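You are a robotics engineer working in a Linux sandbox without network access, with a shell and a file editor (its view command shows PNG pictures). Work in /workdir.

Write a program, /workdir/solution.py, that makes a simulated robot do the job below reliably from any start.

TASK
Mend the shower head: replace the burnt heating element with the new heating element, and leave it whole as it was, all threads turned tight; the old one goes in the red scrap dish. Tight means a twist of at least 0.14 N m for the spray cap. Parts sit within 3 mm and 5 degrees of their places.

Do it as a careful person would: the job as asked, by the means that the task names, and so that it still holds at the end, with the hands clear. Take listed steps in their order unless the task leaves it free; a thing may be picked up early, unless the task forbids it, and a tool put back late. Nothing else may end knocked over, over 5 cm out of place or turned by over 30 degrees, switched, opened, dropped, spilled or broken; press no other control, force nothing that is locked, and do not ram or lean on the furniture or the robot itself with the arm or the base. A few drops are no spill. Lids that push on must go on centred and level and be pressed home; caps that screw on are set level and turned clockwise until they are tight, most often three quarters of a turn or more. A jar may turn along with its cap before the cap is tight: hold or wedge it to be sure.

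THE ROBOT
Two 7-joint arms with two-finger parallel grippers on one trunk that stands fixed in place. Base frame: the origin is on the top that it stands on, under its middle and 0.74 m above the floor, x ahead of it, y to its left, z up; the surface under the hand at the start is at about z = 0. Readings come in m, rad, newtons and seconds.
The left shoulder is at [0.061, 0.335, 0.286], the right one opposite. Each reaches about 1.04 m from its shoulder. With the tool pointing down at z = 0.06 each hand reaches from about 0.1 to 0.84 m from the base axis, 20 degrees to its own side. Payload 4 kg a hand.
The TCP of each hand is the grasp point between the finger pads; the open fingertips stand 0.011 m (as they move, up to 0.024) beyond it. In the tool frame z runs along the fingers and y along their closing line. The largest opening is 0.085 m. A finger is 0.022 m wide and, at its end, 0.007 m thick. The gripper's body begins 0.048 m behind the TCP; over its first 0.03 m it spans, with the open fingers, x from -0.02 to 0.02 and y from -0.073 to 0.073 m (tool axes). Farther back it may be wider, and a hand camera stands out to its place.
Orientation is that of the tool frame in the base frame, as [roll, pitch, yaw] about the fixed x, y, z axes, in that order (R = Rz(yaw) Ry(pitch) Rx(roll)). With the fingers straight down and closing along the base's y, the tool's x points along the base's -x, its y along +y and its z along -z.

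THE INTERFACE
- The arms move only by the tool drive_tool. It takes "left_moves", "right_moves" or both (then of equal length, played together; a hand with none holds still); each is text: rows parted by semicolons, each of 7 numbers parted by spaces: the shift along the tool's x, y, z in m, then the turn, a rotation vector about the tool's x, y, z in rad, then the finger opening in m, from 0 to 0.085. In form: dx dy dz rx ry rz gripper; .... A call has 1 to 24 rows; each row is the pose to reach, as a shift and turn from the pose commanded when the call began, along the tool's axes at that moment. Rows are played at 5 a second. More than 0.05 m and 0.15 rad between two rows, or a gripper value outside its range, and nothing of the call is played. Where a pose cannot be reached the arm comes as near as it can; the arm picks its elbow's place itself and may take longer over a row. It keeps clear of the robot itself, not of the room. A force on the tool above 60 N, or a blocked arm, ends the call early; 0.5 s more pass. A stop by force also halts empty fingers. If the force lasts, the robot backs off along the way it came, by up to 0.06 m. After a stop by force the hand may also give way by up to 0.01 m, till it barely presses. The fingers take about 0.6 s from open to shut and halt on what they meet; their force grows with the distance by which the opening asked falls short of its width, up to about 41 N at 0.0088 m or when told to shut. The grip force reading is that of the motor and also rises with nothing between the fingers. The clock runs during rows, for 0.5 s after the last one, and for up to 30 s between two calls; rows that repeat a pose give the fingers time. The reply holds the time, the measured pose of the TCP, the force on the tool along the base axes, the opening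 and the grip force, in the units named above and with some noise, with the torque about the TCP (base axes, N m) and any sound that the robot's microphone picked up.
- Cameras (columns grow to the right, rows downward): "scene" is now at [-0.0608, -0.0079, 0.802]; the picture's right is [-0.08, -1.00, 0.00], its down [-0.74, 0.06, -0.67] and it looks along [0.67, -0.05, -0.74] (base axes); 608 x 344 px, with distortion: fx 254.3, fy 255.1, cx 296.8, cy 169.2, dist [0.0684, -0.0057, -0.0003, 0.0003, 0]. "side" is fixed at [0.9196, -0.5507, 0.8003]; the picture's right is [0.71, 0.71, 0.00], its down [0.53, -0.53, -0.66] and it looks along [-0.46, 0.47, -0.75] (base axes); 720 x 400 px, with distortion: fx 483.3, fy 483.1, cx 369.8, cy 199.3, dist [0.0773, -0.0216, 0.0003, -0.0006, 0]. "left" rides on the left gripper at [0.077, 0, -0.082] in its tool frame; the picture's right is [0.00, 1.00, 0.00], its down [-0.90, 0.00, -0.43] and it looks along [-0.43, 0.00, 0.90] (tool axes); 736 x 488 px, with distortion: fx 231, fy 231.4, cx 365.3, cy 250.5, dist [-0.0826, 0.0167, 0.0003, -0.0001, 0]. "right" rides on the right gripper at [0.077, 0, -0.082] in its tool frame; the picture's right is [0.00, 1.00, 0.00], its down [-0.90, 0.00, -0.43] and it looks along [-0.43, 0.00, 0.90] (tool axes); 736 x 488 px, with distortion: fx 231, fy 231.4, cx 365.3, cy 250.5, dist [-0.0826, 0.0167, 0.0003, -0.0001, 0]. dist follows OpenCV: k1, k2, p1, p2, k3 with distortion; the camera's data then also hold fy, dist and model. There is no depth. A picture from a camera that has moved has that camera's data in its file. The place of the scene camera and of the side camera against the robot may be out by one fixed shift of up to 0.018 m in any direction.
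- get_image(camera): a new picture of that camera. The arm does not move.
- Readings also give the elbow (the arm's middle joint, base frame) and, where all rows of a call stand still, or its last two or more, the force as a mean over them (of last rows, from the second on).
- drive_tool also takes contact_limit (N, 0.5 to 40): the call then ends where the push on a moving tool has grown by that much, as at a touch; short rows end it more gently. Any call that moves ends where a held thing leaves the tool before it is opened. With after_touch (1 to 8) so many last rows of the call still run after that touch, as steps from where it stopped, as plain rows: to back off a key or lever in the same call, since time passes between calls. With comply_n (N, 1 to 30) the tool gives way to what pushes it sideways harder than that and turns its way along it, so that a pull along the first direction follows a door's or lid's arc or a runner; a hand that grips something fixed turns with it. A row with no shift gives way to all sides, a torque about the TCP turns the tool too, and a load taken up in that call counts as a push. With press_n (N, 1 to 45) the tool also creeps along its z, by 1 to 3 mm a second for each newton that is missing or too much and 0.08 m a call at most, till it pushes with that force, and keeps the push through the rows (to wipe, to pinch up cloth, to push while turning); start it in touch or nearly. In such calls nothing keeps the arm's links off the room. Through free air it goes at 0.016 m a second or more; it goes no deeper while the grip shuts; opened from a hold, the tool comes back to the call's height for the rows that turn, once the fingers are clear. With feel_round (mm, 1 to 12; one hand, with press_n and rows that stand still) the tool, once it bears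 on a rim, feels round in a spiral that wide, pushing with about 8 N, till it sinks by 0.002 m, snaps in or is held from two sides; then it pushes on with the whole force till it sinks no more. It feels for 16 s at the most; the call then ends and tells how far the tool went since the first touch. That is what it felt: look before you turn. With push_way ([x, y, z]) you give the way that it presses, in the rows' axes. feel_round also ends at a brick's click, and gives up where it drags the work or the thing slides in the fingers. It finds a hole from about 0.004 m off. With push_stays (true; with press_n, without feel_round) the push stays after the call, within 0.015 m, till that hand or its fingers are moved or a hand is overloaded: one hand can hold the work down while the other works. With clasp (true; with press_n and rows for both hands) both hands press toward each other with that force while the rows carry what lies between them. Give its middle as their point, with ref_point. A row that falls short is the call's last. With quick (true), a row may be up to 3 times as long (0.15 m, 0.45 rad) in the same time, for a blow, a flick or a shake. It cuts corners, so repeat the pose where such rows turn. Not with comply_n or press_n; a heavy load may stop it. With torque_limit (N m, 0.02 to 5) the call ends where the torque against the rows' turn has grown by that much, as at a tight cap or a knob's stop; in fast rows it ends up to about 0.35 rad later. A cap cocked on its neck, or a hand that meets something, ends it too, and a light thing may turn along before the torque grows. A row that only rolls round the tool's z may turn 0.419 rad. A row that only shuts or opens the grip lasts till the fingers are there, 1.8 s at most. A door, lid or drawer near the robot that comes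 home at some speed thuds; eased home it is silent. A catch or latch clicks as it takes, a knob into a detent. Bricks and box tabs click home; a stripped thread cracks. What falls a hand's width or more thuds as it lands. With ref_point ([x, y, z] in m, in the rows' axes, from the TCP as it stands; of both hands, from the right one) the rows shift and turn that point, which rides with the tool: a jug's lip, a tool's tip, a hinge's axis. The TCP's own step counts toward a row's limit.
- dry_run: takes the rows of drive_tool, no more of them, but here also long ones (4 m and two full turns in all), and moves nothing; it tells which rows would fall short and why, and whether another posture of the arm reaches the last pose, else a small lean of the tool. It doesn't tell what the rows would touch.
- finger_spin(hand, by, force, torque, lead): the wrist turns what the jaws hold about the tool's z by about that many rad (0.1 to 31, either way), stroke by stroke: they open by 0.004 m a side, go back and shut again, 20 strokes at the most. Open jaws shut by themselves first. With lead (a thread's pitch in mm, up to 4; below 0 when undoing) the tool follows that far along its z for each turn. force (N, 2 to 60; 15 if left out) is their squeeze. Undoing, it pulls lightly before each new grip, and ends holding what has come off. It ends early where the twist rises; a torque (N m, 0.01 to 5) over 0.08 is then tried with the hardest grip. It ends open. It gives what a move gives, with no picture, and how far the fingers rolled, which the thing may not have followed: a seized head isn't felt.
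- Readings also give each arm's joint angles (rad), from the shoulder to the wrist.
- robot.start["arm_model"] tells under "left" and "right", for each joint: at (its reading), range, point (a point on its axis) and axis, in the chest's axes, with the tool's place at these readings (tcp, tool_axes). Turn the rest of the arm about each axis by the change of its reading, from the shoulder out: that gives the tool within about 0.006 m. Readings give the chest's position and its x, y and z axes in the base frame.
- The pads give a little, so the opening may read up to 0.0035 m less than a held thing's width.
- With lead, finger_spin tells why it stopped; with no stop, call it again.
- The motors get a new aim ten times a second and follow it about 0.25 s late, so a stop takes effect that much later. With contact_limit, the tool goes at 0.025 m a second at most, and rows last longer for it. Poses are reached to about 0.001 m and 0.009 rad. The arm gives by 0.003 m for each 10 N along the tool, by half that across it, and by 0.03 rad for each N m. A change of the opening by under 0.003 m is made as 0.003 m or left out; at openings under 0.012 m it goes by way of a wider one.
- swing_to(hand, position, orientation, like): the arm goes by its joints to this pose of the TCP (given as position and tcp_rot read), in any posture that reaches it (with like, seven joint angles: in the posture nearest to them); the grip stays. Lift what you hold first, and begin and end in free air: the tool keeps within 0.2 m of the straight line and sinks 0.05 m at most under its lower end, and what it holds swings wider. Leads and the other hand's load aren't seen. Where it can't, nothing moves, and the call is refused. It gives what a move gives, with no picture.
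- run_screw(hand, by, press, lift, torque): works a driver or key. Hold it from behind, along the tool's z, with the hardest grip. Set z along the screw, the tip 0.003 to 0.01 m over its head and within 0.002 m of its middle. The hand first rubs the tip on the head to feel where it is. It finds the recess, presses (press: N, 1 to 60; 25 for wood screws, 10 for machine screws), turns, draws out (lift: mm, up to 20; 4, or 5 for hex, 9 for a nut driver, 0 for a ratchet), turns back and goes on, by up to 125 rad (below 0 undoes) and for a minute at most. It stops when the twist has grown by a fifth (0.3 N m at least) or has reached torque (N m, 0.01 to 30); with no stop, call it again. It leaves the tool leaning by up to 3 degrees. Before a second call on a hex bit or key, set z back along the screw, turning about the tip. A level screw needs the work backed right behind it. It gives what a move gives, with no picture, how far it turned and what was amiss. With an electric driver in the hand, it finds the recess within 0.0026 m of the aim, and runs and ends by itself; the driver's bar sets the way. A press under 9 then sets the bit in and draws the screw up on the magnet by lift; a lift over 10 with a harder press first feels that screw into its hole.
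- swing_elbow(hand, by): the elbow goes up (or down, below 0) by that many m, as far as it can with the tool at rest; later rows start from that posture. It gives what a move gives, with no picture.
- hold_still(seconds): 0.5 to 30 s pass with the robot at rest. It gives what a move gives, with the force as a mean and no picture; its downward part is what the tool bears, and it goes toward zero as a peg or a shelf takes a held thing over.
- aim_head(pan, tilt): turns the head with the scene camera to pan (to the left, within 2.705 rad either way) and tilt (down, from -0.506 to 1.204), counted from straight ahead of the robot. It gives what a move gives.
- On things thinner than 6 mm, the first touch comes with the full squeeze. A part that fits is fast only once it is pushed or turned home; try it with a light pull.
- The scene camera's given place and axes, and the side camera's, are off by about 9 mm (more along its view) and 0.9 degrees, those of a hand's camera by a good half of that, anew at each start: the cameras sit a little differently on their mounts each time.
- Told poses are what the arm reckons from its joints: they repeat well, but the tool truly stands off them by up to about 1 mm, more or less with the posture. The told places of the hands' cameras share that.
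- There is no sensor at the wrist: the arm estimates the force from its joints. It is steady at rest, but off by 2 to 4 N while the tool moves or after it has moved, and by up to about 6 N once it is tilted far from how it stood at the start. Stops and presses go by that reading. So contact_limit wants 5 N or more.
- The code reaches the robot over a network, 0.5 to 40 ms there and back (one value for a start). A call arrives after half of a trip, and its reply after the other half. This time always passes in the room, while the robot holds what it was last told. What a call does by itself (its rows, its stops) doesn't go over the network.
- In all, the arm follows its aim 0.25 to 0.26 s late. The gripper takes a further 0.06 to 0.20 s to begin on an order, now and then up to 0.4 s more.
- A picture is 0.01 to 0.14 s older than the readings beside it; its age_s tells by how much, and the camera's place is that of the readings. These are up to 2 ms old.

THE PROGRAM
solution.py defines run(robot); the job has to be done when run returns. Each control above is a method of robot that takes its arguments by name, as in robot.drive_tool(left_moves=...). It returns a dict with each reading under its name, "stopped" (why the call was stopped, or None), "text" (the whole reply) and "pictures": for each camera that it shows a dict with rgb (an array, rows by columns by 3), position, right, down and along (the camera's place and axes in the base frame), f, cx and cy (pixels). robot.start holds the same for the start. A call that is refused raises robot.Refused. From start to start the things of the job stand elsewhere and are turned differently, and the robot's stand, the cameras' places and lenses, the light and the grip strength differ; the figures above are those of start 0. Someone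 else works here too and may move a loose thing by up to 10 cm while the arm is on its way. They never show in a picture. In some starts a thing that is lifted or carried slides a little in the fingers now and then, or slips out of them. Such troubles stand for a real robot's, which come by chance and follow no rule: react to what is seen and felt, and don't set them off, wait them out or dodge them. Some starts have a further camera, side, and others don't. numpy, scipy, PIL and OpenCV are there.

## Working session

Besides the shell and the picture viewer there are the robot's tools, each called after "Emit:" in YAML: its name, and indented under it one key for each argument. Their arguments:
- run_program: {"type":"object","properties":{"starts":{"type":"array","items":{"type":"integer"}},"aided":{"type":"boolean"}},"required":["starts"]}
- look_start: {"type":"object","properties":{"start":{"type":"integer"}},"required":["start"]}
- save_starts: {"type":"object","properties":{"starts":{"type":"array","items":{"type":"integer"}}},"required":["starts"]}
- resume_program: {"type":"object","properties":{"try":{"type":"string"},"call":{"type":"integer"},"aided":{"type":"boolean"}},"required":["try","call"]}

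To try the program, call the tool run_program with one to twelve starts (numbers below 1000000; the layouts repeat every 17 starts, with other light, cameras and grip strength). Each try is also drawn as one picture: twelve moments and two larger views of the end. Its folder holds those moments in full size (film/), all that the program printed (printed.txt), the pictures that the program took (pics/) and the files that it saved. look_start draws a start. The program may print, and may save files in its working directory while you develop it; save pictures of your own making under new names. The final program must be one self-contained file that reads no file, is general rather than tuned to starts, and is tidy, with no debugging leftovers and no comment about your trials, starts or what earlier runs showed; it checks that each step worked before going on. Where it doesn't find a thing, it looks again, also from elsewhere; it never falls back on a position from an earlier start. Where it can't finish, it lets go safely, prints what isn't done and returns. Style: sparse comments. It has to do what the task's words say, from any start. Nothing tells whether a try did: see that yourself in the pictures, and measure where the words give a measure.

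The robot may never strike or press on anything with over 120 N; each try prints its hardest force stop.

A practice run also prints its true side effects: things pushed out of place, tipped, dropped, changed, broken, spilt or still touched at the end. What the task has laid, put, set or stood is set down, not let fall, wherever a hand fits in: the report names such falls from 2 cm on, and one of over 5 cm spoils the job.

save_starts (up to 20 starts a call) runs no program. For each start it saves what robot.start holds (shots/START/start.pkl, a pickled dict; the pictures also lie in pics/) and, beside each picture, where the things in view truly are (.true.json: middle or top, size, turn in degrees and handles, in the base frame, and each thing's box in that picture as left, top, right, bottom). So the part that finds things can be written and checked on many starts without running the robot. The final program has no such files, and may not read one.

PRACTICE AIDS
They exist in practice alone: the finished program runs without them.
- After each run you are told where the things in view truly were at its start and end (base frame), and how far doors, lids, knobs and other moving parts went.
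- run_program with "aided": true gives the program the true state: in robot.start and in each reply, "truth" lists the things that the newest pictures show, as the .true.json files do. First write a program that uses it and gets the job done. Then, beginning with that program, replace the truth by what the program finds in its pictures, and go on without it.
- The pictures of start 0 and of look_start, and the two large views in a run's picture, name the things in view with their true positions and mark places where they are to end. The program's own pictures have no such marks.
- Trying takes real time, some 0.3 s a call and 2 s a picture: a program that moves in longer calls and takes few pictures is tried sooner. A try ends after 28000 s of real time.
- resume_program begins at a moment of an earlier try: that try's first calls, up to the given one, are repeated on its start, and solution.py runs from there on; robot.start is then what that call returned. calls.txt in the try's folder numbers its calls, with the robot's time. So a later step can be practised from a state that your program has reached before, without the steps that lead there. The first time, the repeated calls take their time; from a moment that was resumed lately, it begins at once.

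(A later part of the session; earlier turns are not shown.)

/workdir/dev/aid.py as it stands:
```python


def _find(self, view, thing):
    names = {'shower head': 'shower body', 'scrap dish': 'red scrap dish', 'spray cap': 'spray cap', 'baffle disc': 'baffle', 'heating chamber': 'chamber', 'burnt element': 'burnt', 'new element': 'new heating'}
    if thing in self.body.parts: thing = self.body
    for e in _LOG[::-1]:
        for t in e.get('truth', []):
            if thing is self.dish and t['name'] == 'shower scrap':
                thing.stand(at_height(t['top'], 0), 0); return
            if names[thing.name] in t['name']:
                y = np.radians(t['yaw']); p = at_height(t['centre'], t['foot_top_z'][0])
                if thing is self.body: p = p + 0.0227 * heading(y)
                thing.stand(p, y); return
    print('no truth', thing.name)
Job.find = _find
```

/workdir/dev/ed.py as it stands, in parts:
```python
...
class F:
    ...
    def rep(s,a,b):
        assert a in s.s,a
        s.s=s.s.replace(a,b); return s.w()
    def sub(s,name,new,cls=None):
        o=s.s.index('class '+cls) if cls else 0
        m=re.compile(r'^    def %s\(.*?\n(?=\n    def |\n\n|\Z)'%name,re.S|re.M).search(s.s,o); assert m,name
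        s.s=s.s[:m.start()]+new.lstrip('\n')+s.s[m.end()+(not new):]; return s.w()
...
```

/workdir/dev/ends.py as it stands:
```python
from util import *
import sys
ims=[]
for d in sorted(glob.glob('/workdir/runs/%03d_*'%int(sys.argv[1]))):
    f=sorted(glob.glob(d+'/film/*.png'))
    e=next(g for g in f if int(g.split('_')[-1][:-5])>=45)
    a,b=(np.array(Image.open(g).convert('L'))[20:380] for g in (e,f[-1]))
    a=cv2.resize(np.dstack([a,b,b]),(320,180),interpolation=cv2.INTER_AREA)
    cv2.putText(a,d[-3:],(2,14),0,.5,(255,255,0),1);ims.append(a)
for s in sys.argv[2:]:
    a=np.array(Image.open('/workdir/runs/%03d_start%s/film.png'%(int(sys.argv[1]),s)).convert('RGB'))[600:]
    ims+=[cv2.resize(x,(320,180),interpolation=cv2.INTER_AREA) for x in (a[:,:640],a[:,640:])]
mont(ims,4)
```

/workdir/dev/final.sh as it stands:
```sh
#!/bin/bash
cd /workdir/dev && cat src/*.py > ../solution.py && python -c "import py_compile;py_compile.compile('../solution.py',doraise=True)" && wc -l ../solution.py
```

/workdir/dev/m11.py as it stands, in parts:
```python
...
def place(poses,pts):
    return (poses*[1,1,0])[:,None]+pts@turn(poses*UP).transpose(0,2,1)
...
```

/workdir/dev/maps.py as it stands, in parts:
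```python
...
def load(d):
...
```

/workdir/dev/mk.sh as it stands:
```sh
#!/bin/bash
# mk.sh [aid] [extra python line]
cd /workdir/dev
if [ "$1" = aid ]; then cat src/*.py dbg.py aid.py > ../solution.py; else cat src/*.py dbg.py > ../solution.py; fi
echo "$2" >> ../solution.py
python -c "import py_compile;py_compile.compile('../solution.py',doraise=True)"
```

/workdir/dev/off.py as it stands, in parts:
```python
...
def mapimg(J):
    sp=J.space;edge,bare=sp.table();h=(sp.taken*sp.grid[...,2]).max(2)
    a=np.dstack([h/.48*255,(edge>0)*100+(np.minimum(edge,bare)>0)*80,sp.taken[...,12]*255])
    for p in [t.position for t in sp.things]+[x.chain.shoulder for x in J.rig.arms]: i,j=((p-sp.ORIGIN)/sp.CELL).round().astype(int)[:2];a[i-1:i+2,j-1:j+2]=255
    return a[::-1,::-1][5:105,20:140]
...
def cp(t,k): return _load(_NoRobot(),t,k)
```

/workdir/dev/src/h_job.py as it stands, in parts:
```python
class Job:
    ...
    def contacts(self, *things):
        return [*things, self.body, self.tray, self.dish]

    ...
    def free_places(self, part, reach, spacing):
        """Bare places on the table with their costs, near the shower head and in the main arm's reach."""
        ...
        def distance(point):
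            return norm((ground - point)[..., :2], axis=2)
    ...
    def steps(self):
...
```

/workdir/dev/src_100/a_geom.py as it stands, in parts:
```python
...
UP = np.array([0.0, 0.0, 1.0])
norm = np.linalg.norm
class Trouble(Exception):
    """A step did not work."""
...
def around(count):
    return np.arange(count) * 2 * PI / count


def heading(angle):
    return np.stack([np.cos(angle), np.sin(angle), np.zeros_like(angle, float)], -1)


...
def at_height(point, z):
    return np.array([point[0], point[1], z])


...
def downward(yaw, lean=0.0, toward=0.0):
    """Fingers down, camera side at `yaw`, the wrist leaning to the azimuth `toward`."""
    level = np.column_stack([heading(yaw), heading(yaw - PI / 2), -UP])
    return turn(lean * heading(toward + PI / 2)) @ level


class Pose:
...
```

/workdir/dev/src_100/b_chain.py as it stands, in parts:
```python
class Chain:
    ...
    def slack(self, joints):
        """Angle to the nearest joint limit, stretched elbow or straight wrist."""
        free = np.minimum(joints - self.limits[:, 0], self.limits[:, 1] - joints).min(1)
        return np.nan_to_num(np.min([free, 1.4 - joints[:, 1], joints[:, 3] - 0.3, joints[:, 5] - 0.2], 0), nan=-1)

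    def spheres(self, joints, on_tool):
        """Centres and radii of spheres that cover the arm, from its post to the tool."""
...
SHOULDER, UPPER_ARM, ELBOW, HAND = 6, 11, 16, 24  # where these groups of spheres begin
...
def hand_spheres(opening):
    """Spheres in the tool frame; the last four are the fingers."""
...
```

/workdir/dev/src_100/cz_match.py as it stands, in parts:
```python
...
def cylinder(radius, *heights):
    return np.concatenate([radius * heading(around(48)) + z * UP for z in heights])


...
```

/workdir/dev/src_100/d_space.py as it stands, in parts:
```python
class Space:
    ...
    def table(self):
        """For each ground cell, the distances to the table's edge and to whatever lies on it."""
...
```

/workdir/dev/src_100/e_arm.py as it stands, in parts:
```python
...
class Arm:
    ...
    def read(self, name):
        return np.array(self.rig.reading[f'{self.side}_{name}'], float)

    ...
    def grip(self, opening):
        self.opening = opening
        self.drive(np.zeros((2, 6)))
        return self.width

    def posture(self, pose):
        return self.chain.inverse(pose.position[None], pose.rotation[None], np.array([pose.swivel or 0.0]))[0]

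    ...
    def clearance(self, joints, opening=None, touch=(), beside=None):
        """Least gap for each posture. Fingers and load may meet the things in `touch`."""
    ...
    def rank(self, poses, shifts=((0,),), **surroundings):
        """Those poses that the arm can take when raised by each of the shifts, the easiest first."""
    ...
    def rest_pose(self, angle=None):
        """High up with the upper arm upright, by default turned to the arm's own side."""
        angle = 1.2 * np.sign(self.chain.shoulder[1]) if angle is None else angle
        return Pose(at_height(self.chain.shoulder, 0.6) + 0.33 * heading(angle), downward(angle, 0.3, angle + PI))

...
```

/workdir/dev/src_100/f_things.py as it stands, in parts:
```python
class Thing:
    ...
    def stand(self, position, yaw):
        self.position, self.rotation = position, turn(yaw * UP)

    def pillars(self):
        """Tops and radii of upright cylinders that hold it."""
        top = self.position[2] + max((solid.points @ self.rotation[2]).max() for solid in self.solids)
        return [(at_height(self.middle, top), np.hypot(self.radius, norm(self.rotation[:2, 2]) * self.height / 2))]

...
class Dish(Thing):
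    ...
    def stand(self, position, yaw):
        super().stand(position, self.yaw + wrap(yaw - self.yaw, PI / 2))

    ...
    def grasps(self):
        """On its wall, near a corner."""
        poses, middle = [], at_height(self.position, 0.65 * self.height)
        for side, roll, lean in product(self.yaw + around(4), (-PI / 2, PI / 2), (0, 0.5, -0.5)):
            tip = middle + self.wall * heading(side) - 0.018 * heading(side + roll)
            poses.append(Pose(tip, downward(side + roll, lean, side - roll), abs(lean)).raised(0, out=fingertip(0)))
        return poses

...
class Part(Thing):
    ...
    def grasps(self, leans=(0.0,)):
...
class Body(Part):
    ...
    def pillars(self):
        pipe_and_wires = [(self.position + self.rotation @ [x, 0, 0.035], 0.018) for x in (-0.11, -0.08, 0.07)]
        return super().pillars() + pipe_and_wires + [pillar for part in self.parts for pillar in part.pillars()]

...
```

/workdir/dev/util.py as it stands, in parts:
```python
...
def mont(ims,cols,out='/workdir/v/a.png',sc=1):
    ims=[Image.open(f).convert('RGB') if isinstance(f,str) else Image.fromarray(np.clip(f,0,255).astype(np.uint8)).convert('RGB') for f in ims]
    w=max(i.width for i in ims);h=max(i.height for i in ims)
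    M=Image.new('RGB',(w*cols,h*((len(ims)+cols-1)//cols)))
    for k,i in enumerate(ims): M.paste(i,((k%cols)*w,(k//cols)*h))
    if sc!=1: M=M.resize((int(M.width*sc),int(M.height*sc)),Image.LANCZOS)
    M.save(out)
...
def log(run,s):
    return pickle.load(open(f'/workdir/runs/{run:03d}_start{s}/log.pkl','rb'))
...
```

```bash
cd /workdir/dev && cat > m36.py <<'E'
from off import *
ims=[]
for t in ('099_start309','105_start360'):
    J=cp(t,9); p=J.new; a=J.main; print(a.side,[(x.name,x.position.round(2)) for x in J.space.things])
    p.stand(np.array([.6,-.05,0]),p.yaw)
    P=[Pose(g.position,g.rotation,0,s) for g in p.grasps() for s in a.SWIVELS]
    q=np.array([a.posture(x) for x in P]); sl=a.chain.slack(q); ok=sl>0.04; print(sl.round(2), a.clearance(q[ok],touch=J.contacts(p)).round(3))
    c,r=a.spheres(q[ok][:1]); print((J.space.distance(c[0],[p])-r).round(2))
    ims.append(cv2.resize(mapimg(J),None,fx=4,fy=4,interpolation=0))
mont(ims,2)
E
python m36.py
```

```text
right [('scrap dish', array([ 0.37, -0.13,  0.  ])), ('tray', array([0.66, 0.19, 0.  ])), ('shower head', array([0.4 , 0.03, 0.  ])), ('new element', array([0.57, 0.03, 0.  ])), ('spray cap', array([ 0.53, -0.07,  0.  ])), ('baffle disc', array([0.21, 0.  , 0.  ])), ('heating chamber', array([ 0.24, -0.1 ,  0.  ])), ('burnt element', array([ 0.37, -0.13,  0.  ]))]
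[0.45 0.42 0.4  0.31 0.27 0.45 0.42 0.4  0.31 0.27 0.28 0.42 0.01 0.31 0.05 0.45 0.42 0.4  0.31 0.27] [-0.001 -0.001 -0.001 -0.    -0.001 -0.008 -0.008 -0.008 -0.008 -0.008 -0.    -0.    -0.    -0.001 -0.008 -0.008 -0.008 -0.008 -0.008]
[-0.03 -0.03 -0.07 -0.09 -0.09 -0.06 -0.08 -0.08 -0.07 -0.03 -0.01  0.03  0.09  0.14  0.19  0.23  0.27  0.29  0.33  0.36  0.32  0.29  0.26  0.26  0.21  0.17  0.13  0.09  0.06  0.11  0.11  0.12  0.12
  0.12  0.03  0.05  0.01  0.03 -0.    0.02  0.    0.02]
right [('scrap dish', array([ 0.37, -0.13,  0.  ])), ('tray', array([0.66, 0.19, 0.  ])), ('shower head', array([0.41, 0.03, 0.  ])), ('new element', array([0.57, 0.03, 0.  ])), ('spray cap', array([ 0.52, -0.07,  0.  ])), ('baffle disc', array([ 0.23, -0.07,  0.  ])), ('heating chamber', array([0.25, 0.03, 0.  ])), ('burnt element', array([ 0.37, -0.13,  0.  ]))]
[0.45 0.42 0.4  0.31 0.27 0.45 0.42 0.4  0.31 0.27 0.28 0.42 0.01 0.31 0.05 0.45 0.42 0.4  0.31 0.27] [-0.    -0.    -0.    -0.    -0.001 -0.008 -0.008 -0.008 -0.007 -0.008 -0.    -0.     0.    -0.    -0.008 -0.008 -0.008 -0.008 -0.008]
[-0.1  -0.1  -0.1  -0.1  -0.1  -0.11 -0.08 -0.08 -0.07 -0.03 -0.01  0.02  0.07  0.12  0.17  0.22  0.26  0.27  0.32  0.36  0.32  0.29  0.26  0.26  0.21  0.17  0.13  0.09  0.06  0.11  0.11  0.12  0.13
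  0.12  0.03  0.05  0.01  0.03 -0.    0.02  0.    0.02]
```

```bash
cd /workdir/dev && cat > m37.py <<'E'
from off import *
from multiprocessing import Pool
import os
GEO={'cap':[(.06,.038),(.022,.056)],'disc':[(.042,.003),(.011,.016)],'chamber':[(.022,.048),(.005,.057)],'new':[(.012,.043)]}
HELD={5:'cap',6:'disc',7:'chamber',8:'old',9:'new',10:'chamber',11:'disc',12:'cap'}
def one(d):
    t=d.split('/')[-1]; out=[]
    if not os.path.exists(d+'/cp13.pkl'): return []
    S,L=log(int(t[:3]),int(t[-3:])); st=dict(eval(open(d+'/steps.txt').read())); J=cp(t,9); pts=[]
    for k in range(st[5],st[13]):
        step=max(s for s in st if st[s]<=k); h=getattr(J,HELD[step])
        for a in J.rig.arms:
            q0,q1=(np.array(L[i][a.side+'_joint angles']) for i in (k-1,k)); w=L[k][a.side+'_grip_width']
            if abs(q1-q0).max()<.004: continue
            on=hand_spheres(w)
            if a is J.main and abs(w-h.width)<.005 and L[k][a.side+'_grasp_force']>10:
                ring=np.r_[cylinder(h.radius-.003,h.hold-.003)[::3],cylinder(h.radius/2,h.hold-.003)[::6]]; on=np.r_[on,np.c_[ring,np.full(len(ring),.003)]]
            c,r=a.chain.spheres(np.linspace(q0,q1,int(abs(q1-q0).max()/.03)+2),on)
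            x=np.c_[c[:,ELBOW:].reshape(-1,3),np.tile(r[ELBOW:],len(c))]; x=x[x[:,2]-x[:,3]<.06]
            pts.append(np.c_[x,np.full(len(x),k),np.full(len(x),step+.5*(a is J.helper))])
    pts=np.concatenate(pts); edge,bare=J.space.table()
    for n,k0,k1 in (('new',5,9),('chamber',8,10),('disc',7,11),('cap',6,12)):
        p=getattr(J,n); end=next(k for k in range(st[k1],len(L)) if L[k]['pictures'])
        for a in around(24):
            q=at_height(p.position,0)+0.08*heading(a); i,j=((q-J.space.ORIGIN)/J.space.CELL).round().astype(int)[:2]
            room=min(norm((q-top)[:2])-r for th in J.space.things if th is not p and not(p is J.new and th is J.tray) for top,r in th.pillars())
            if min(room,edge[i,j])<p.radius: continue
            x=pts[(pts[:,4]>=st[k0])&(pts[:,4]<end)]
            g=np.min([np.hypot((norm(x[:,:2]-q[:2],axis=1)-r).clip(0),(x[:,2]-h).clip(0)) for r,h in GEO[n]],0)-x[:,3]
            hit=x[g<-.002]
            out.append((n,(hit[-1,4]-st[k0])/(end-st[k0]) if len(hit) else 0,hit[-1,5] if len(hit) else 0))
    return out
if __name__=='__main__':
    import sys
    with Pool(2) as P: R=sum(P.map(one,[d for r in sys.argv[1:] for d in sorted(glob.glob(f'/workdir/runs/{r}_*'))]),[])
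    from collections import Counter
    for n in GEO:
        r=[x for x in R if x[0]==n]; print(n,len(r),'%.3f'%np.mean([x[1] for x in r]),Counter(float(x[2]) for x in r))
E
time python m37.py 099 105
```

```text
cap 319 0.014 Counter({0.0: 310, 9.0: 5, 7.5: 2, 8.5: 2})
disc 348 0.000 Counter({0.0: 348})
chamber 383 0.022 Counter({0.0: 365, 8.5: 13, 9.0: 5})
new 478 0.033 Counter({0.0: 448, 7.5: 13, 5.0: 10, 8.5: 6, 7.0: 1})
real	0m4.675s
user	0m7.135s
sys	0m1.339s
```

```bash
cd /workdir/dev; ./mk.sh x "_RESUME=('105_start358',10)"; tail -2 ../solution.py
```

```text
    return _f
_RESUME=('105_start358',10)
```

Emit:
resume_program:
  try: "105_start358"
  call: 235

```text
start 358: the program ran to its end; ended at 742 s after 282 calls; force stops 0; side effects: none; picture: runs/106_start358/film.png
truly, at the start (base frame, m): shower body middle [0.237, 0.089, 0.033], turned 75.0 degrees; new heating element middle [0.234, 0.324, 0.026], turned 68.0 degrees; spray cap middle [0.243, 0.111, 0.084], turned 75.0 degrees; shower scrap top [0.169, -0.114, 0.004], turned 90.0 degrees; red scrap dish middle [0.169, -0.114, 0.013], turned 90.0 degrees; small green tray middle [0.234, 0.324, 0.006], turned 68.0 degrees
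truly, at the end (base frame, m): shower body middle [0.237, 0.089, 0.033], turned 75.0 degrees; new heating element middle [0.243, 0.111, 0.058], turned 75.0 degrees; spray cap middle [0.243, 0.111, 0.084], turned 76.0 degrees; burnt heating element middle [0.17, -0.113, 0.026], turned 90.0 degrees; shower scrap top [0.169, -0.114, 0.004], turned 90.0 degrees
  T@3 mount/take/approach/choose
Trouble: the right hand has no room to get there.
  T@24 mount/take/approach/choose
Trouble: the right hand has no room to get there.
  T@49 mount/take/approach/choose
Trouble: the right hand has no room to get there.
  T@71 mount/take/approach/choose
Trouble: the right hand has no room to get there.
  T@95 mount/take/approach/choose
Trouble: the right hand has no room to get there.
cpu 14
```

```bash
cd /workdir/dev && python lg.py 106 358 1 125 | grep -v "swing\|settle" | cut -c1-78 | awk 'NR<16 || NR>44'; python - <<'E'
import pickle
for n in pickle.load(open('/workdir/runs/106_start358/notes.pkl','rb')):
    if n[0]<125 and n[1]=='sight': print(n[0],n[2],n[3].round(4),round(n[5],2))
E
```

```text
1 374 take/grip/order r 240.6 110.1 134.5 y84 w61.4 F-1,-1,0   
3 376 approach/look/look r 172.9 -28.8 94.1 y105 w61.4 F1,1,1   
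4 377 withdraw/grip/order r 172.8 -29.0 93.9 y105 w61.4 F1,1,1   
5 378 withdraw/move/order r 172.6 -28.8 114.3 y105 w61.4 F1,1,-2   
6 380 withdraw/move/order r 172.5 -28.6 164.6 y105 w61.4 F0,-0,-0   
7 381 withdraw/grip/order l 179.9 637.6 600.0 y69 w84.8 F-1,1,-3   
8 382 take/grip/order r 172.5 -28.6 164.2 y105 w61.4 F0,-0,0   
11 389 approach/look/look r 126.2 47.3 87.9 y150 w61.4 F-0,-4,1   
12 390 close_on/move/order r 125.8 48.0 69.8 y150 w61.4 F-2,-1,3   
13 392 close_on/move/order r 100.7 61.6 48.1 y151 w61.4 F-1,-2,3   
15 394 close_on/grip/order r 101.6 62.0 47.9 y150 w43.2 F-0,-2,1   
16 395 take/move/order r 101.3 62.0 82.4 y150 w43.2 F-1,-0,-1   
17 395 take/look/look r 101.3 62.0 82.4 y150 w43.2 F-1,-0,-1   
18 396 go/move/order r 145.6 23.6 84.7 y150 w43.2 F-2,0,0   
19 396 set_down/look/look r 145.6 23.6 84.7 y150 w43.2 F-2,0,0   
57 448 close_on/move/order r 150.8 29.9 86.7 y-0 w62.4 F-2,1,0   
58 450 close_on/move/order r 139.2 30.5 53.0 y0 w62.4 F-2,-0,2   
62 454 close_on/grip/order r 139.8 30.2 53.7 y0 w43.5 F-1,0,1   
63 455 take/move/order r 139.8 29.6 88.6 y0 w43.5 F-1,-0,0   
64 455 take/look/look r 139.8 29.6 88.6 y0 w43.5 F-1,-0,0   
65 456 go/move/order r 140.0 31.0 88.8 y0 w43.5 F-0,-1,-0   
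66 456 set_down/look/look r 140.0 31.0 88.8 y0 w43.5 F-0,-1,-0   
67 457 lower/move/order r 139.7 29.2 85.1 y0 w43.5 F-1,-0,1   
68 461 touch_down/move/order r 139.1 29.7 53.9 y0 w43.5 F0,-0,3  STOP 
69 463 release/grip/order r 139.1 29.7 53.9 y0 w62.4 F0,-0,3   
70 464 release/move/order r 139.3 29.9 99.3 y0 w62.4 F-0,-3,-2   
71 465 take/grip/order r 139.4 29.7 98.8 y0 w62.4 F0,-3,-2   
72 466 withdraw/grip/order r 139.4 29.7 98.8 y0 w62.4 F-0,-3,-2   
73 467 withdraw/move/order r 139.3 30.4 118.8 y-0 w62.4 F-1,-2,-1   
74 468 withdraw/move/order r 154.8 29.7 166.7 y0 w62.4 F-2,-2,-1   
75 469 withdraw/grip/order l 179.9 637.6 600.0 y69 w84.8 F-0,1,-3   
76 470 take/grip/order r 154.7 29.8 166.3 y0 w62.4 F-2,-2,-1   
78 472 approach/look/look r 108.7 29.7 93.7 y0 w62.4 F1,0,1   
79 473 close_on/move/order r 150.2 29.4 86.1 y-0 w62.4 F-2,0,2   
80 475 close_on/move/order r 138.6 30.3 54.0 y-0 w62.4 F-0,-1,1   
86 480 close_on/grip/order r 139.1 29.6 52.5 y-0 w43.5 F-0,-1,0   
87 481 take/move/order r 139.2 29.8 88.6 y0 w43.5 F-1,-1,-2   
88 481 take/look/look r 139.2 29.8 88.6 y0 w43.5 F-1,-1,-2   
89 482 go/move/order r 140.3 30.0 86.9 y0 w43.5 F-1,-2,2   
90 482 set_down/look/look r 140.3 30.0 86.9 y0 w43.5 F-1,-2,2   
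91 482 lower/move/order r 139.3 30.2 84.0 y-0 w43.5 F-0,-0,1   
92 487 touch_down/move/order r 139.7 30.3 52.6 y0 w43.5 F-1,-0,2  STOP 
93 488 release/grip/order r 139.7 30.3 52.6 y0 w62.4 F-1,-0,2   
94 489 release/move/order r 139.5 30.4 98.1 y0 w62.4 F-1,-2,-2   
95 490 take/grip/order r 139.6 29.9 97.8 y0 w62.4 F-2,-2,-1   
96 491 withdraw/grip/order r 139.6 29.9 97.8 y0 w62.4 F-2,-2,-1   
97 492 withdraw/move/order r 139.6 29.8 118.0 y0 w62.4 F0,-2,-2   
98 494 withdraw/move/order r 155.4 29.9 165.6 y-0 w62.4 F-3,-1,-1   
99 495 withdraw/grip/order l 179.9 637.6 600.0 y69 w84.8 F-0,1,-3   
100 496 take/grip/order r 154.2 29.8 165.5 y0 w62.4 F-1,-1,-1   
102 497 approach/look/look r 108.8 30.3 92.9 y0 w62.4 F2,-0,4   
103 498 close_on/move/order r 150.3 31.0 87.2 y-0 w62.4 F-1,-1,1   
104 500 close_on/move/order r 139.1 30.3 53.2 y-0 w62.4 F-0,1,1   
110 506 close_on/grip/order r 139.2 30.5 53.4 y0 w43.5 F-0,-2,-2   
111 507 take/move/order r 139.2 30.3 88.7 y0 w43.5 F-1,-1,-2   
112 507 take/look/look r 139.2 30.3 88.7 y0 w43.5 F-1,-1,-2   
113 508 go/move/order r 169.7 0.0 88.1 y0 w43.5 F-3,-0,-0   
114 508 set_down/look/look r 169.7 0.0 88.1 y0 w43.5 F-3,-0,-0   
115 509 lower/move/order r 169.3 0.1 85.9 y0 w43.5 F0,0,2   
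116 513 touch_down/move/order r 169.7 0.0 53.6 y0 w43.5 F-1,0,3  STOP 
117 514 release/grip/order r 169.6 0.0 53.6 y0 w62.4 F-1,0,3   
118 515 release/move/order r 169.8 0.5 99.2 y0 w62.4 F-0,-1,-1   
119 516 take/grip/order r 169.7 0.5 98.7 y0 w62.4 F-0,-2,-1   
121 521 approach/look/look r 173.4 -29.1 93.6 y105 w62.4 F1,1,0   
122 522 close_on/move/order r 166.4 -0.5 89.1 y105 w62.4 F0,-1,0   
123 524 close_on/move/order r 167.2 -0.6 54.7 y105 w62.4 F-1,0,1   
3 heating chamber [0.0894 0.068  0.    ] 0.36
11 heating chamber [0.0905 0.0682 0.    ] 0.45
32 heating chamber [0.1379 0.0276 0.    ] 0.52
56 heating chamber [0.135  0.0302 0.    ] 0.52
78 heating chamber [0.1343 0.0299 0.    ] 0.53
102 heating chamber [0.1346 0.0306 0.    ] 0.52
121 heating chamber [ 0.1669 -0.0008  0.    ] 0.6
```

```bash
cd /workdir/dev && python - <<'E'
from ed import F
f=F('h')
f.rep("""    def parking(self, part, haste):
""",'''    def parking_places(self, part):
        """Free places, the dearer the fewer ways the main hand has to take a part from there."""
        places = list(self.free_places(part, (0.28, 0.67), 0.04))
        grips = [Pose(place + part.hold * UP, downward(yaw), 0, 0.0) for (place, _), yaw in product(places, around(8))]
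        ways = Counter(tuple(grip.position[:2]) for grip in self.grips_in_reach(self.main, part, grips))
        return [(place, cost + 3 / (ways[tuple(place[:2])] + 0.3)) for place, cost in places]

    def parking(self, part, haste):
''')
f.rep("product(self.free_places(part, (0.28, 0.67), 0.04), around(6)):","product(self.parking_places(part), around(6)):")
f.sub('handiest','''
    def grips_in_reach(self, arm, thing, grasps):
        resting = arm.partner.spheres(arm.partner.posture(arm.partner.rest_pose()))
        return arm.rank(grasps, [(0,), thing.standoff],
                        opening=thing.opening, touch=self.contacts(thing), beside=resting)

    def handiest(self, thing, grasps, handicap):
        """The easiest grasp with its arm; the helper's costs count so much higher."""
        options = [(pose.cost + handicap * (arm is self.helper), pose, arm)
                   for arm in self.rig.arms for pose in self.grips_in_reach(arm, thing, grasps)[:1]]
        if not options:
            raise Trouble(f'the {thing.name} is out of reach')
        return min(options, key=lambda option: option[0])[1:]
''')
F('a').rep("from contextlib","from collections import Counter\nfrom contextlib")
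E
grep -n "class Pose" -A22 src/a_geom.py; ./mk.sh x "_RESUME=('105_start358',10)"
```

```text
66:class Pose:
67-    def __init__(self, position, rotation, cost=0.0, swivel=None):
68-        self.position, self.rotation, self.cost, self.swivel = position, rotation, cost, swivel
69-
70-    def raised(self, rise, back=0.0, out=0.0):
71-        """Higher up, back from the camera's side and drawn out along the fingers."""
72-        shift = rise * UP - back * heading(azimuth(self.rotation[..., 0])) - out * self.rotation[..., 2]
73-        return Pose(self.position + shift, self.rotation, self.cost, self.swivel)
74-
75-    def moved(self, motion):
76-        return Pose(self.position + motion[:3], turn(motion[3:]) @ self.rotation)
77-
78-    def gap(self, other):
79-        return norm(self.position - other.position) + 0.04 * norm(self.rotation - other.rotation)
80-
81-
```

Emit:
resume_program:
  try: "105_start358"
  call: 235

```text
start 358: the program ran to its end; ended at 603 s after 155 calls; force stops 0; side effects: none; picture: runs/107_start358/film.png
truly, at the start (base frame, m): shower body middle [0.237, 0.089, 0.033], turned 75.0 degrees; new heating element middle [0.234, 0.324, 0.026], turned 68.0 degrees; spray cap middle [0.243, 0.111, 0.084], turned 75.0 degrees; shower scrap top [0.169, -0.114, 0.004], turned 90.0 degrees; red scrap dish middle [0.169, -0.114, 0.013], turned 90.0 degrees; small green tray middle [0.234, 0.324, 0.006], turned 68.0 degrees
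truly, at the end (base frame, m): shower body middle [0.237, 0.088, 0.033], turned 76.0 degrees; baffle disc middle [0.243, 0.11, 0.092], turned 78.0 degrees; new heating element middle [0.242, 0.11, 0.058], turned 76.0 degrees; heating chamber middle [0.242, 0.11, 0.065], turned 72.0 degrees; spray cap middle [0.242, 0.11, 0.084], turned 76.0 degrees; burnt heating element middle [0.17, -0.113, 0.026], turned 90.0 degrees; shower scrap top [0.169, -0.114, 0.004], turned 90.0 degrees
  T@3 mount/take/approach/choose
Trouble: the right hand has no room to get there.
cpu 11
```

```bash
cd /workdir/dev && cat >> dbg.py <<'E'

def _viahelper(job):
    h, c = Job.handiest, Job.calibrate
    def _h(s, t, g, k):
        r = h(s, t, g, -10); print('handiest', len(_LOG), t.name, r[1].side, 'main', s.main.side, round(r[0].rotation[2, 2], 2)); return r
    def _c(s, a):
        c(s, a); print('mount', a.side, a.mount)
    Job.handiest, Job.calibrate = _h, _c
def _blind(job):
    _viahelper(job); Job.calibrate = lambda s, a: None
def _leaning(job):
    Job.LEANS = (0.9,)
E
for s in 356 359 355; do cat ../runs/105_start$s/steps.txt; echo; done; ./mk.sh x "_RESUME=('105_start356',9);_STAGE=_viahelper"
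```

```text
[(0, 0), (1, 10), (2, 44), (3, 58), (4, 58), (5, 58), (6, 100), (7, 121), (8, 173), (9, 214), (10, 251), (11, 302), (12, 327), (13, 396), (14, 396), (15, 396)]
[(0, 0), (1, 10), (2, 44), (3, 58), (4, 78), (5, 78), (6, 119), (7, 139), (8, 185), (9, 226), (10, 253), (11, 286), (12, 314), (13, 386), (14, 406), (15, 406)]
[(0, 0), (1, 10), (2, 40), (3, 54), (4, 72), (5, 125), (6, 165), (7, 185), (8, 233), (9, 274), (10, 307), (11, 358), (12, 385), (13, 441), (14, 462), (15, 462)]
```

Emit:
resume_program:
  try: "105_start356"
  call: 214

```text
start 356: the program ran to its end; ended at 857 s after 336 calls; force stops 0; side effects: none; picture: runs/108_start356/film.png
truly, at the start (base frame, m): shower body middle [0.426, -0.212, 0.033], turned 49.0 degrees; new heating element middle [0.662, -0.285, 0.026], turned -3.0 degrees; spray cap middle [0.441, -0.195, 0.084], turned 49.0 degrees; shower scrap top [0.22, -0.218, 0.004], turned -1.0 degrees; shower leaflet middle [0.468, 0.157, 0.133], turned 4.0 degrees; small green tray middle [0.662, -0.285, 0.006], turned -3.0 degrees
truly, at the end (base frame, m): shower body middle [0.427, -0.213, 0.033], turned 48.0 degrees; baffle disc middle [0.441, -0.196, 0.092], turned 50.0 degrees; new heating element middle [0.442, -0.196, 0.058], turned 48.0 degrees; heating chamber middle [0.442, -0.196, 0.065], turned 49.0 degrees; spray cap middle [0.442, -0.196, 0.084], turned 50.0 degrees; burnt heating element middle [0.222, -0.215, 0.026], turned -135.0 degrees; shower scrap top [0.22, -0.218, 0.004], turned -1.0 degrees
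truly, parts that move: kitchen light switch slides from 0 (shut) to 4 (open) mm: -0 at the start, -0 to -0 on the way, -0 at the end
handiest 0 new element left main right -0.88
mount left [0.0005 0.0052 0.0005 0.006  0.0162 0.0019]
handiest 82 heating chamber left main right -1.0
handiest 165 baffle disc left main right -0.96
handiest 225 spray cap left main right -1.0
cpu 20
```

```bash
cd /workdir/dev && ./mk.sh x "_RESUME=('105_start356',9);_STAGE=_blind"
```

```text
(no output)
```

Emit:
resume_program:
  try: "105_start356"
  call: 214

```text
start 356: the program ran to its end; ended at 822 s after 315 calls; force stops 0; side effects: none; picture: runs/109_start356/film.png
truly, at the start (base frame, m): shower body middle [0.426, -0.212, 0.033], turned 49.0 degrees; new heating element middle [0.662, -0.285, 0.026], turned -3.0 degrees; spray cap middle [0.441, -0.195, 0.084], turned 49.0 degrees; shower scrap top [0.22, -0.218, 0.004], turned -1.0 degrees; shower leaflet middle [0.468, 0.157, 0.133], turned 4.0 degrees; small green tray middle [0.662, -0.285, 0.006], turned -3.0 degrees
truly, at the end (base frame, m): shower body middle [0.426, -0.212, 0.033], turned 49.0 degrees; baffle disc middle [0.44, -0.195, 0.092], turned 50.0 degrees; new heating element middle [0.441, -0.195, 0.058], turned 49.0 degrees; heating chamber middle [0.441, -0.195, 0.065], turned 48.0 degrees; spray cap middle [0.441, -0.195, 0.084], turned 51.0 degrees; burnt heating element middle [0.222, -0.215, 0.026], turned -135.0 degrees; shower scrap top [0.22, -0.218, 0.004], turned -1.0 degrees
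truly, parts that move: kitchen light switch slides from 0 (shut) to 4 (open) mm: -0 at the start, -0 to -0 on the way, -0 at the end
handiest 0 new element left main right -0.88
handiest 66 heating chamber left main right -1.0
   > 147 unload/bear_down/order stopped in row 4 (right hand): the held thing left the tool; the commanded pose is now the measured one
handiest 150 baffle disc left main right -0.96
handiest 209 spray cap left main right -1.0
cpu 20
```

```bash
cd /workdir/dev && ./mk.sh x "_RESUME=('105_start356',9);_STAGE=_leaning"
```

```text
(no output)
```

Emit:
resume_program:
  try: "105_start356"
  call: 214

```text
start 356: the program ran to its end; ended at 742 s after 283 calls; force stops 0; side effects: none; picture: runs/110_start356/film.png
truly, at the start (base frame, m): shower body middle [0.426, -0.212, 0.033], turned 49.0 degrees; new heating element middle [0.662, -0.285, 0.026], turned -3.0 degrees; spray cap middle [0.441, -0.195, 0.084], turned 49.0 degrees; shower scrap top [0.22, -0.218, 0.004], turned -1.0 degrees; shower leaflet middle [0.468, 0.157, 0.133], turned 4.0 degrees; small green tray middle [0.662, -0.285, 0.006], turned -3.0 degrees
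truly, at the end (base frame, m): shower body middle [0.425, -0.212, 0.033], turned 48.0 degrees; baffle disc middle [0.441, -0.195, 0.092], turned 49.0 degrees; new heating element middle [0.441, -0.195, 0.058], turned 48.0 degrees; heating chamber middle [0.441, -0.195, 0.065], turned 46.0 degrees; spray cap middle [0.441, -0.195, 0.084], turned 50.0 degrees; burnt heating element middle [0.222, -0.215, 0.026], turned -135.0 degrees; shower scrap top [0.22, -0.218, 0.004], turned -1.0 degrees
cpu 13
```

```bash
cd /workdir/dev && ./mk.sh x ""
```

```text
(no output)
```

Emit:
run_program:
  starts: [361,362,363,364,365,366,367,368,369,370,371,372]

```text
start 361: the program ran to its end; ended at 653 s after 432 calls; force stops 0; side effects: none; picture: runs/111_start361/film.png
truly, at the start (base frame, m): shower body middle [0.611, -0.252, 0.033], turned -39.0 degrees; new heating element middle [0.872, -0.235, 0.026], turned 29.0 degrees; spray cap middle [0.629, -0.266, 0.084], turned -39.0 degrees; shower scrap top [0.428, -0.21, 0.004], turned 8.0 degrees; shower leaflet middle [0.671, 0.142, 0.133], turned -8.0 degrees; red scrap dish middle [0.428, -0.21, 0.013], turned 8.0 degrees
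truly, at the end (base frame, m): shower body middle [0.612, -0.253, 0.033], turned -39.0 degrees; new heating element middle [0.63, -0.267, 0.058], turned -38.0 degrees; spray cap middle [0.63, -0.267, 0.084], turned -39.0 degrees; burnt heating element middle [0.428, -0.212, 0.026], turned -67.0 degrees; shower scrap top [0.428, -0.21, 0.004], turned 8.0 degrees
truly, parts that move: kitchen light switch slides from 0 (shut) to 4 (open) mm: -0 at the start, -0 to -0 on the way, -0 at the end
The new element is in, the shower head is shut tight and the burnt element is in the dish.
cpu 25

start 362: the program ran to its end; ended at 623 s after 427 calls; force stops 0; side effects: none; picture: runs/111_start362/film.png
truly, at the start (base frame, m): shower body middle [0.539, -0.006, 0.033], turned 37.0 degrees; new heating element middle [0.694, 0.209, 0.026], turned 47.0 degrees; spray cap middle [0.557, 0.008, 0.084], turned 37.0 degrees; shower scrap top [0.354, -0.084, 0.004], turned 54.0 degrees; shower leaflet middle [0.328, 0.284, 0.133], turned 46.0 degrees; red scrap dish middle [0.354, -0.084, 0.013], turned 54.0 degrees; small green tray middle [0.694, 0.209, 0.006], turned 47.0 degrees
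truly, at the end (base frame, m): shower body middle [0.539, -0.007, 0.033], turned 37.0 degrees; new heating element middle [0.557, 0.007, 0.058], turned 37.0 degrees; spray cap middle [0.557, 0.007, 0.084], turned 40.0 degrees; burnt heating element middle [0.357, -0.083, 0.026], turned 22.0 degrees; shower scrap top [0.354, -0.084, 0.004], turned 54.0 degrees
truly, parts that move: syrup box flap turns from 0 (shut) to 150 (open) degrees: 4 at the start, 4 to 4 on the way, 4 at the end
The new element is in, the shower head is shut tight and the burnt element is in the dish.
cpu 25

start 363: the program ran to its end; ended at 695 s after 462 calls; force stops 0; side effects: none; picture: runs/111_start363/film.png
truly, at the start (base frame, m): shower body middle [0.639, -0.152, 0.033], turned -9.0 degrees; new heating element middle [0.88, -0.184, 0.026], turned 11.0 degrees; spray cap middle [0.661, -0.156, 0.084], turned -9.0 degrees; shower scrap top [0.446, -0.186, 0.004], turned -6.0 degrees; red scrap dish middle [0.446, -0.186, 0.013], turned -6.0 degrees; shower leaflet middle [0.682, 0.169, 0.133], turned 8.0 degrees
truly, at the end (base frame, m): shower body middle [0.639, -0.152, 0.033], turned -9.0 degrees; new heating element middle [0.662, -0.156, 0.058], turned -9.0 degrees; spray cap middle [0.662, -0.156, 0.084], turned -5.0 degrees; burnt heating element middle [0.447, -0.189, 0.026], turned 22.0 degrees; shower scrap top [0.446, -0.186, 0.004], turned -6.0 degrees
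truly, parts that move: kitchen light switch slides from 0 (shut) to 4 (open) mm: -0 at the start, -0 to -0 on the way, -0 at the end
The new element is in, the shower head is shut tight and the burnt element is in the dish.
cpu 27

start 364: the program ran to its end; ended at 620 s after 397 calls; force stops 0; side effects: none; picture: runs/111_start364/film.png
truly, at the start (base frame, m): shower body middle [0.325, 0.27, 0.033], turned 123.0 degrees; new heating element middle [0.203, 0.498, 0.026], turned 64.0 degrees; spray cap middle [0.312, 0.289, 0.084], turned 123.0 degrees; shower scrap top [0.207, 0.074, 0.004], turned 93.0 degrees; red scrap dish middle [0.207, 0.074, 0.013], turned 93.0 degrees; small green tray middle [0.203, 0.498, 0.006], turned 64.0 degrees
truly, at the end (base frame, m): shower body middle [0.326, 0.26, 0.033], turned 116.0 degrees; new heating element middle [0.316, 0.28, 0.058], turned 116.0 degrees; spray cap middle [0.316, 0.28, 0.084], turned 116.0 degrees; burnt heating element middle [0.208, 0.075, 0.026], turned 45.0 degrees; shower scrap top [0.207, 0.074, 0.004], turned 93.0 degrees
   > 304 unload/bear_down/order stopped in row 4 (left hand): the held thing left the tool; the commanded pose is now the measured one
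The new element is in, the shower head is shut tight and the burnt element is in the dish.
cpu 21

start 365: the program ran to its end; ended at 701 s after 460 calls; force stops 0; side effects: none; picture: runs/111_start365/film.png
truly, at the start (base frame, m): shower body middle [0.616, -0.266, 0.033], turned -40.0 degrees; new heating element middle [0.829, -0.216, 0.026], turned 9.0 degrees; spray cap middle [0.634, -0.281, 0.084], turned -40.0 degrees; shower scrap top [0.426, -0.194, 0.004], turned 4.0 degrees; shower leaflet middle [0.654, 0.193, 0.133], turned 18.0 degrees; red scrap dish middle [0.426, -0.194, 0.013], turned 4.0 degrees
truly, at the end (base frame, m): shower body middle [0.617, -0.266, 0.033], turned -40.0 degrees; new heating element middle [0.634, -0.28, 0.058], turned -40.0 degrees; spray cap middle [0.634, -0.28, 0.084], turned -36.0 degrees; burnt heating element middle [0.425, -0.195, 0.026], turned 45.0 degrees; shower scrap top [0.426, -0.194, 0.004], turned 4.0 degrees
truly, parts that move: kitchen light switch slides from 0 (shut) to 4 (open) mm: -0 at the start, -0 to -0 on the way, -0 at the end
   > 337 unload/bear_down/order stopped in row 4 (right hand): the held thing left the tool; the commanded pose is now the measured one
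The new element is in, the shower head is shut tight and the burnt element is in the dish.
cpu 25

start 366: the program ran to its end; ended at 752 s after 454 calls; force stops 0; side effects: none; picture: runs/111_start366/film.png
truly, at the start (base frame, m): shower body middle [0.663, -0.21, 0.033], turned 1.0 degrees; new heating element middle [0.879, -0.189, 0.026], turned -7.0 degrees; spray cap middle [0.685, -0.21, 0.084], turned 1.0 degrees; shower scrap top [0.427, -0.2, 0.004], turned 3.0 degrees; shower leaflet middle [0.661, 0.126, 0.133], turned -10.0 degrees; red scrap dish middle [0.427, -0.2, 0.013], turned 3.0 degrees
truly, at the end (base frame, m): shower body middle [0.662, -0.21, 0.033], turned 0.0 degrees; new heating element middle [0.685, -0.209, 0.058], turned 0.0 degrees; spray cap middle [0.685, -0.209, 0.084], turned 2.0 degrees; burnt heating element middle [0.427, -0.201, 0.026], turned 90.0 degrees; shower scrap top [0.427, -0.2, 0.004], turned 3.0 degrees
truly, parts that move: kitchen light switch slides from 0 (shut) to 4 (open) mm: -0 at the start, -0 to -0 on the way, -0 at the end
   > 73 go/swing/order stopped (right hand): the held thing left the tool; the commanded pose is now the measured one
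  T@73 bring_near/set_down/go/swing/order
Trouble: the shower head slipped out.
The new element is in, the shower head is shut tight and the burnt element is in the dish.
cpu 86

start 367: the program ran to its end; ended at 586 s after 378 calls; force stops 0; side effects: none; picture: runs/111_start367/film.png
truly, at the start (base frame, m): shower body middle [0.319, -0.266, 0.033], turned -30.0 degrees; new heating element middle [0.558, -0.183, 0.026], turned -34.0 degrees; spray cap middle [0.338, -0.278, 0.084], turned -30.0 degrees; shower scrap top [0.124, -0.164, 0.004], turned 18.0 degrees; shower leaflet middle [0.356, 0.159, 0.133], turned 16.0 degrees; small green tray middle [0.558, -0.183, 0.006], turned -34.0 degrees
truly, at the end (base frame, m): shower body middle [0.319, -0.265, 0.033], turned -30.0 degrees; new heating element middle [0.338, -0.276, 0.058], turned -30.0 degrees; spray cap middle [0.338, -0.276, 0.084], turned -30.0 degrees; burnt heating element middle [0.125, -0.162, 0.026], turned -112.0 degrees; shower scrap top [0.124, -0.164, 0.004], turned 18.0 degrees; guava middle [0.511, 0.737, 0.395], turned -90.0 degrees
truly, parts that move: kitchen light switch slides from 0 (shut) to 4 (open) mm: -0 at the start, -0 to -0 on the way, -0 at the end
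   > 297 unload/bear_down/order stopped in row 3 (right hand): the held thing left the tool; the commanded pose is now the measured one
The new element is in, the shower head is shut tight and the burnt element is in the dish.
cpu 24

start 368: the program ran to its end; ended at 669 s after 418 calls; force stops 0; side effects: none; picture: runs/111_start368/film.png
truly, at the start (base frame, m): shower body middle [0.636, -0.15, 0.033], turned -29.0 degrees; new heating element middle [0.855, -0.295, 0.026], turned 15.0 degrees; spray cap middle [0.656, -0.161, 0.084], turned -29.0 degrees; shower scrap top [0.442, -0.223, 0.004], turned -21.0 degrees; red scrap dish middle [0.442, -0.223, 0.013], turned -21.0 degrees; shower leaflet middle [0.669, 0.139, 0.133], turned -17.0 degrees
truly, at the end (base frame, m): shower body middle [0.636, -0.151, 0.033], turned -29.0 degrees; new heating element middle [0.656, -0.162, 0.058], turned -29.0 degrees; spray cap middle [0.656, -0.162, 0.084], turned -27.0 degrees; burnt heating element middle [0.443, -0.224, 0.026], turned -23.0 degrees; shower scrap top [0.442, -0.223, 0.004], turned -21.0 degrees
truly, parts that move: kitchen light switch slides from 0 (shut) to 4 (open) mm: -0 at the start, -0 to -0 on the way, -0 at the end
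The new element is in, the shower head is shut tight and the burnt element is in the dish.
cpu 51

start 369: the program ran to its end; ended at 660 s after 440 calls; force stops 0; side effects: none; picture: runs/111_start369/film.png
truly, at the start (base frame, m): shower body middle [0.616, -0.155, 0.033], turned 5.0 degrees; new heating element middle [0.816, -0.164, 0.026], turned -4.0 degrees; spray cap middle [0.639, -0.153, 0.084], turned 5.0 degrees; shower scrap top [0.422, -0.22, 0.004], turned -1.0 degrees; red scrap dish middle [0.422, -0.22, 0.013], turned -1.0 degrees; shower leaflet middle [0.695, 0.164, 0.133], turned -2.0 degrees
truly, at the end (base frame, m): shower body middle [0.606, -0.154, 0.033], turned 4.0 degrees; new heating element middle [0.629, -0.153, 0.058], turned 4.0 degrees; spray cap middle [0.629, -0.153, 0.084], turned 6.0 degrees; burnt heating element middle [0.424, -0.221, 0.026], turned -22.0 degrees; shower scrap top [0.422, -0.22, 0.004], turned -1.0 degrees
truly, parts that move: kitchen light switch slides from 0 (shut) to 4 (open) mm: -0 at the start, -0 to -0 on the way, -0 at the end
The new element is in, the shower head is shut tight and the burnt element is in the dish.
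cpu 41

start 370: the program ran to its end; ended at 646 s after 431 calls; force stops 0; side effects: none; picture: runs/111_start370/film.png
truly, at the start (base frame, m): shower body middle [0.497, 0.022, 0.033], turned -4.0 degrees; new heating element middle [0.751, 0.151, 0.026], turned 65.0 degrees; spray cap middle [0.52, 0.02, 0.084], turned -4.0 degrees; shower scrap top [0.363, -0.109, 0.004], turned 33.0 degrees; shower leaflet middle [0.313, 0.304, 0.133], turned 39.0 degrees; red scrap dish middle [0.363, -0.109, 0.013], turned 33.0 degrees; small green tray middle [0.751, 0.151, 0.006], turned 65.0 degrees
truly, at the end (base frame, m): shower body middle [0.496, 0.022, 0.033], turned -4.0 degrees; new heating element middle [0.519, 0.02, 0.058], turned -4.0 degrees; spray cap middle [0.519, 0.02, 0.084], turned -5.0 degrees; burnt heating element middle [0.366, -0.11, 0.026], turned 0.0 degrees; shower scrap top [0.363, -0.109, 0.004], turned 33.0 degrees
truly, parts that move: syrup box flap turns from 0 (shut) to 150 (open) degrees: 4 at the start, 4 to 4 on the way, 4 at the end
The new element is in, the shower head is shut tight and the burnt element is in the dish.
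cpu 26

start 371: the program ran to its end; ended at 605 s after 395 calls; force stops 0; side effects: none; picture: runs/111_start371/film.png
truly, at the start (base frame, m): shower body middle [0.463, 0.042, 0.033], turned 75.0 degrees; new heating element middle [0.65, 0.172, 0.026], turned 50.0 degrees; spray cap middle [0.469, 0.063, 0.084], turned 75.0 degrees; shower scrap top [0.389, -0.146, 0.004], turned 41.0 degrees; shower leaflet middle [0.3, 0.291, 0.133], turned 40.0 degrees; red scrap dish middle [0.389, -0.146, 0.013], turned 41.0 degrees
truly, at the end (base frame, m): shower body middle [0.467, 0.038, 0.033], turned 65.0 degrees; new heating element middle [0.477, 0.059, 0.058], turned 65.0 degrees; spray cap middle [0.477, 0.059, 0.084], turned 67.0 degrees; burnt heating element middle [0.39, -0.145, 0.026], turned 68.0 degrees; shower scrap top [0.389, -0.146, 0.004], turned 41.0 degrees
truly, parts that move: syrup box flap turns from 0 (shut) to 150 (open) degrees: 4 at the start, 4 to 4 on the way, 4 at the end; kitchen light switch slides from 0 (shut) to 4 (open) mm: -0 at the start, -0 to -0 on the way, -0 at the end
   > 293 unload/bear_down/order stopped in row 4 (left hand): the held thing left the tool; the commanded pose is now the measured one
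The new element is in, the shower head is shut tight and the burnt element is in the dish.
cpu 22

start 372: the program ran to its end; ended at 746 s after 480 calls; force stops 0; side effects: none; picture: runs/111_start372/film.png
truly, at the start (base frame, m): shower body middle [0.25, 0.281, 0.033], turned 103.0 degrees; new heating element middle [0.328, 0.535, 0.026], turned 69.0 degrees; spray cap middle [0.245, 0.303, 0.084], turned 103.0 degrees; shower scrap top [0.212, 0.086, 0.004], turned 83.0 degrees; small green tray middle [0.328, 0.535, 0.006], turned 69.0 degrees; red scrap dish middle [0.212, 0.086, 0.013], turned 83.0 degrees; yellow t-shirt middle [0.138, 0.75, 0.022], its own corners (two of the hem, then the upper outer ends) [[0.189, 0.773, 0.003], [0.134, 0.744, 0.002], [0.106, 0.812, 0.001], [0.182, 0.635, 0.002]], the middle of its top edge [0.093, 0.715, 0.002], 22% lying open
truly, at the end (base frame, m): shower body middle [0.251, 0.282, 0.033], turned 104.0 degrees; new heating element middle [0.245, 0.304, 0.058], turned 104.0 degrees; spray cap middle [0.245, 0.304, 0.084], turned 106.0 degrees; burnt heating element middle [0.212, 0.087, 0.026], turned 112.0 degrees; shower scrap top [0.212, 0.086, 0.004], turned 83.0 degrees
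The new element is in, the shower head is shut tight and the burnt element is in the dish.
cpu 25
```

```bash
cd /workdir/dev && python ends.py 111; ./final.sh; python unused.py; awk 'length>120' ../solution.py; cp ../solution.py solution_112.py; rm -rf src_112; cp -r src src_112
```

```text
1985 ../solution.py
unused ['_', 'run']
span {'rotation'}
span {'rotation'}
span {'rotation'}
```

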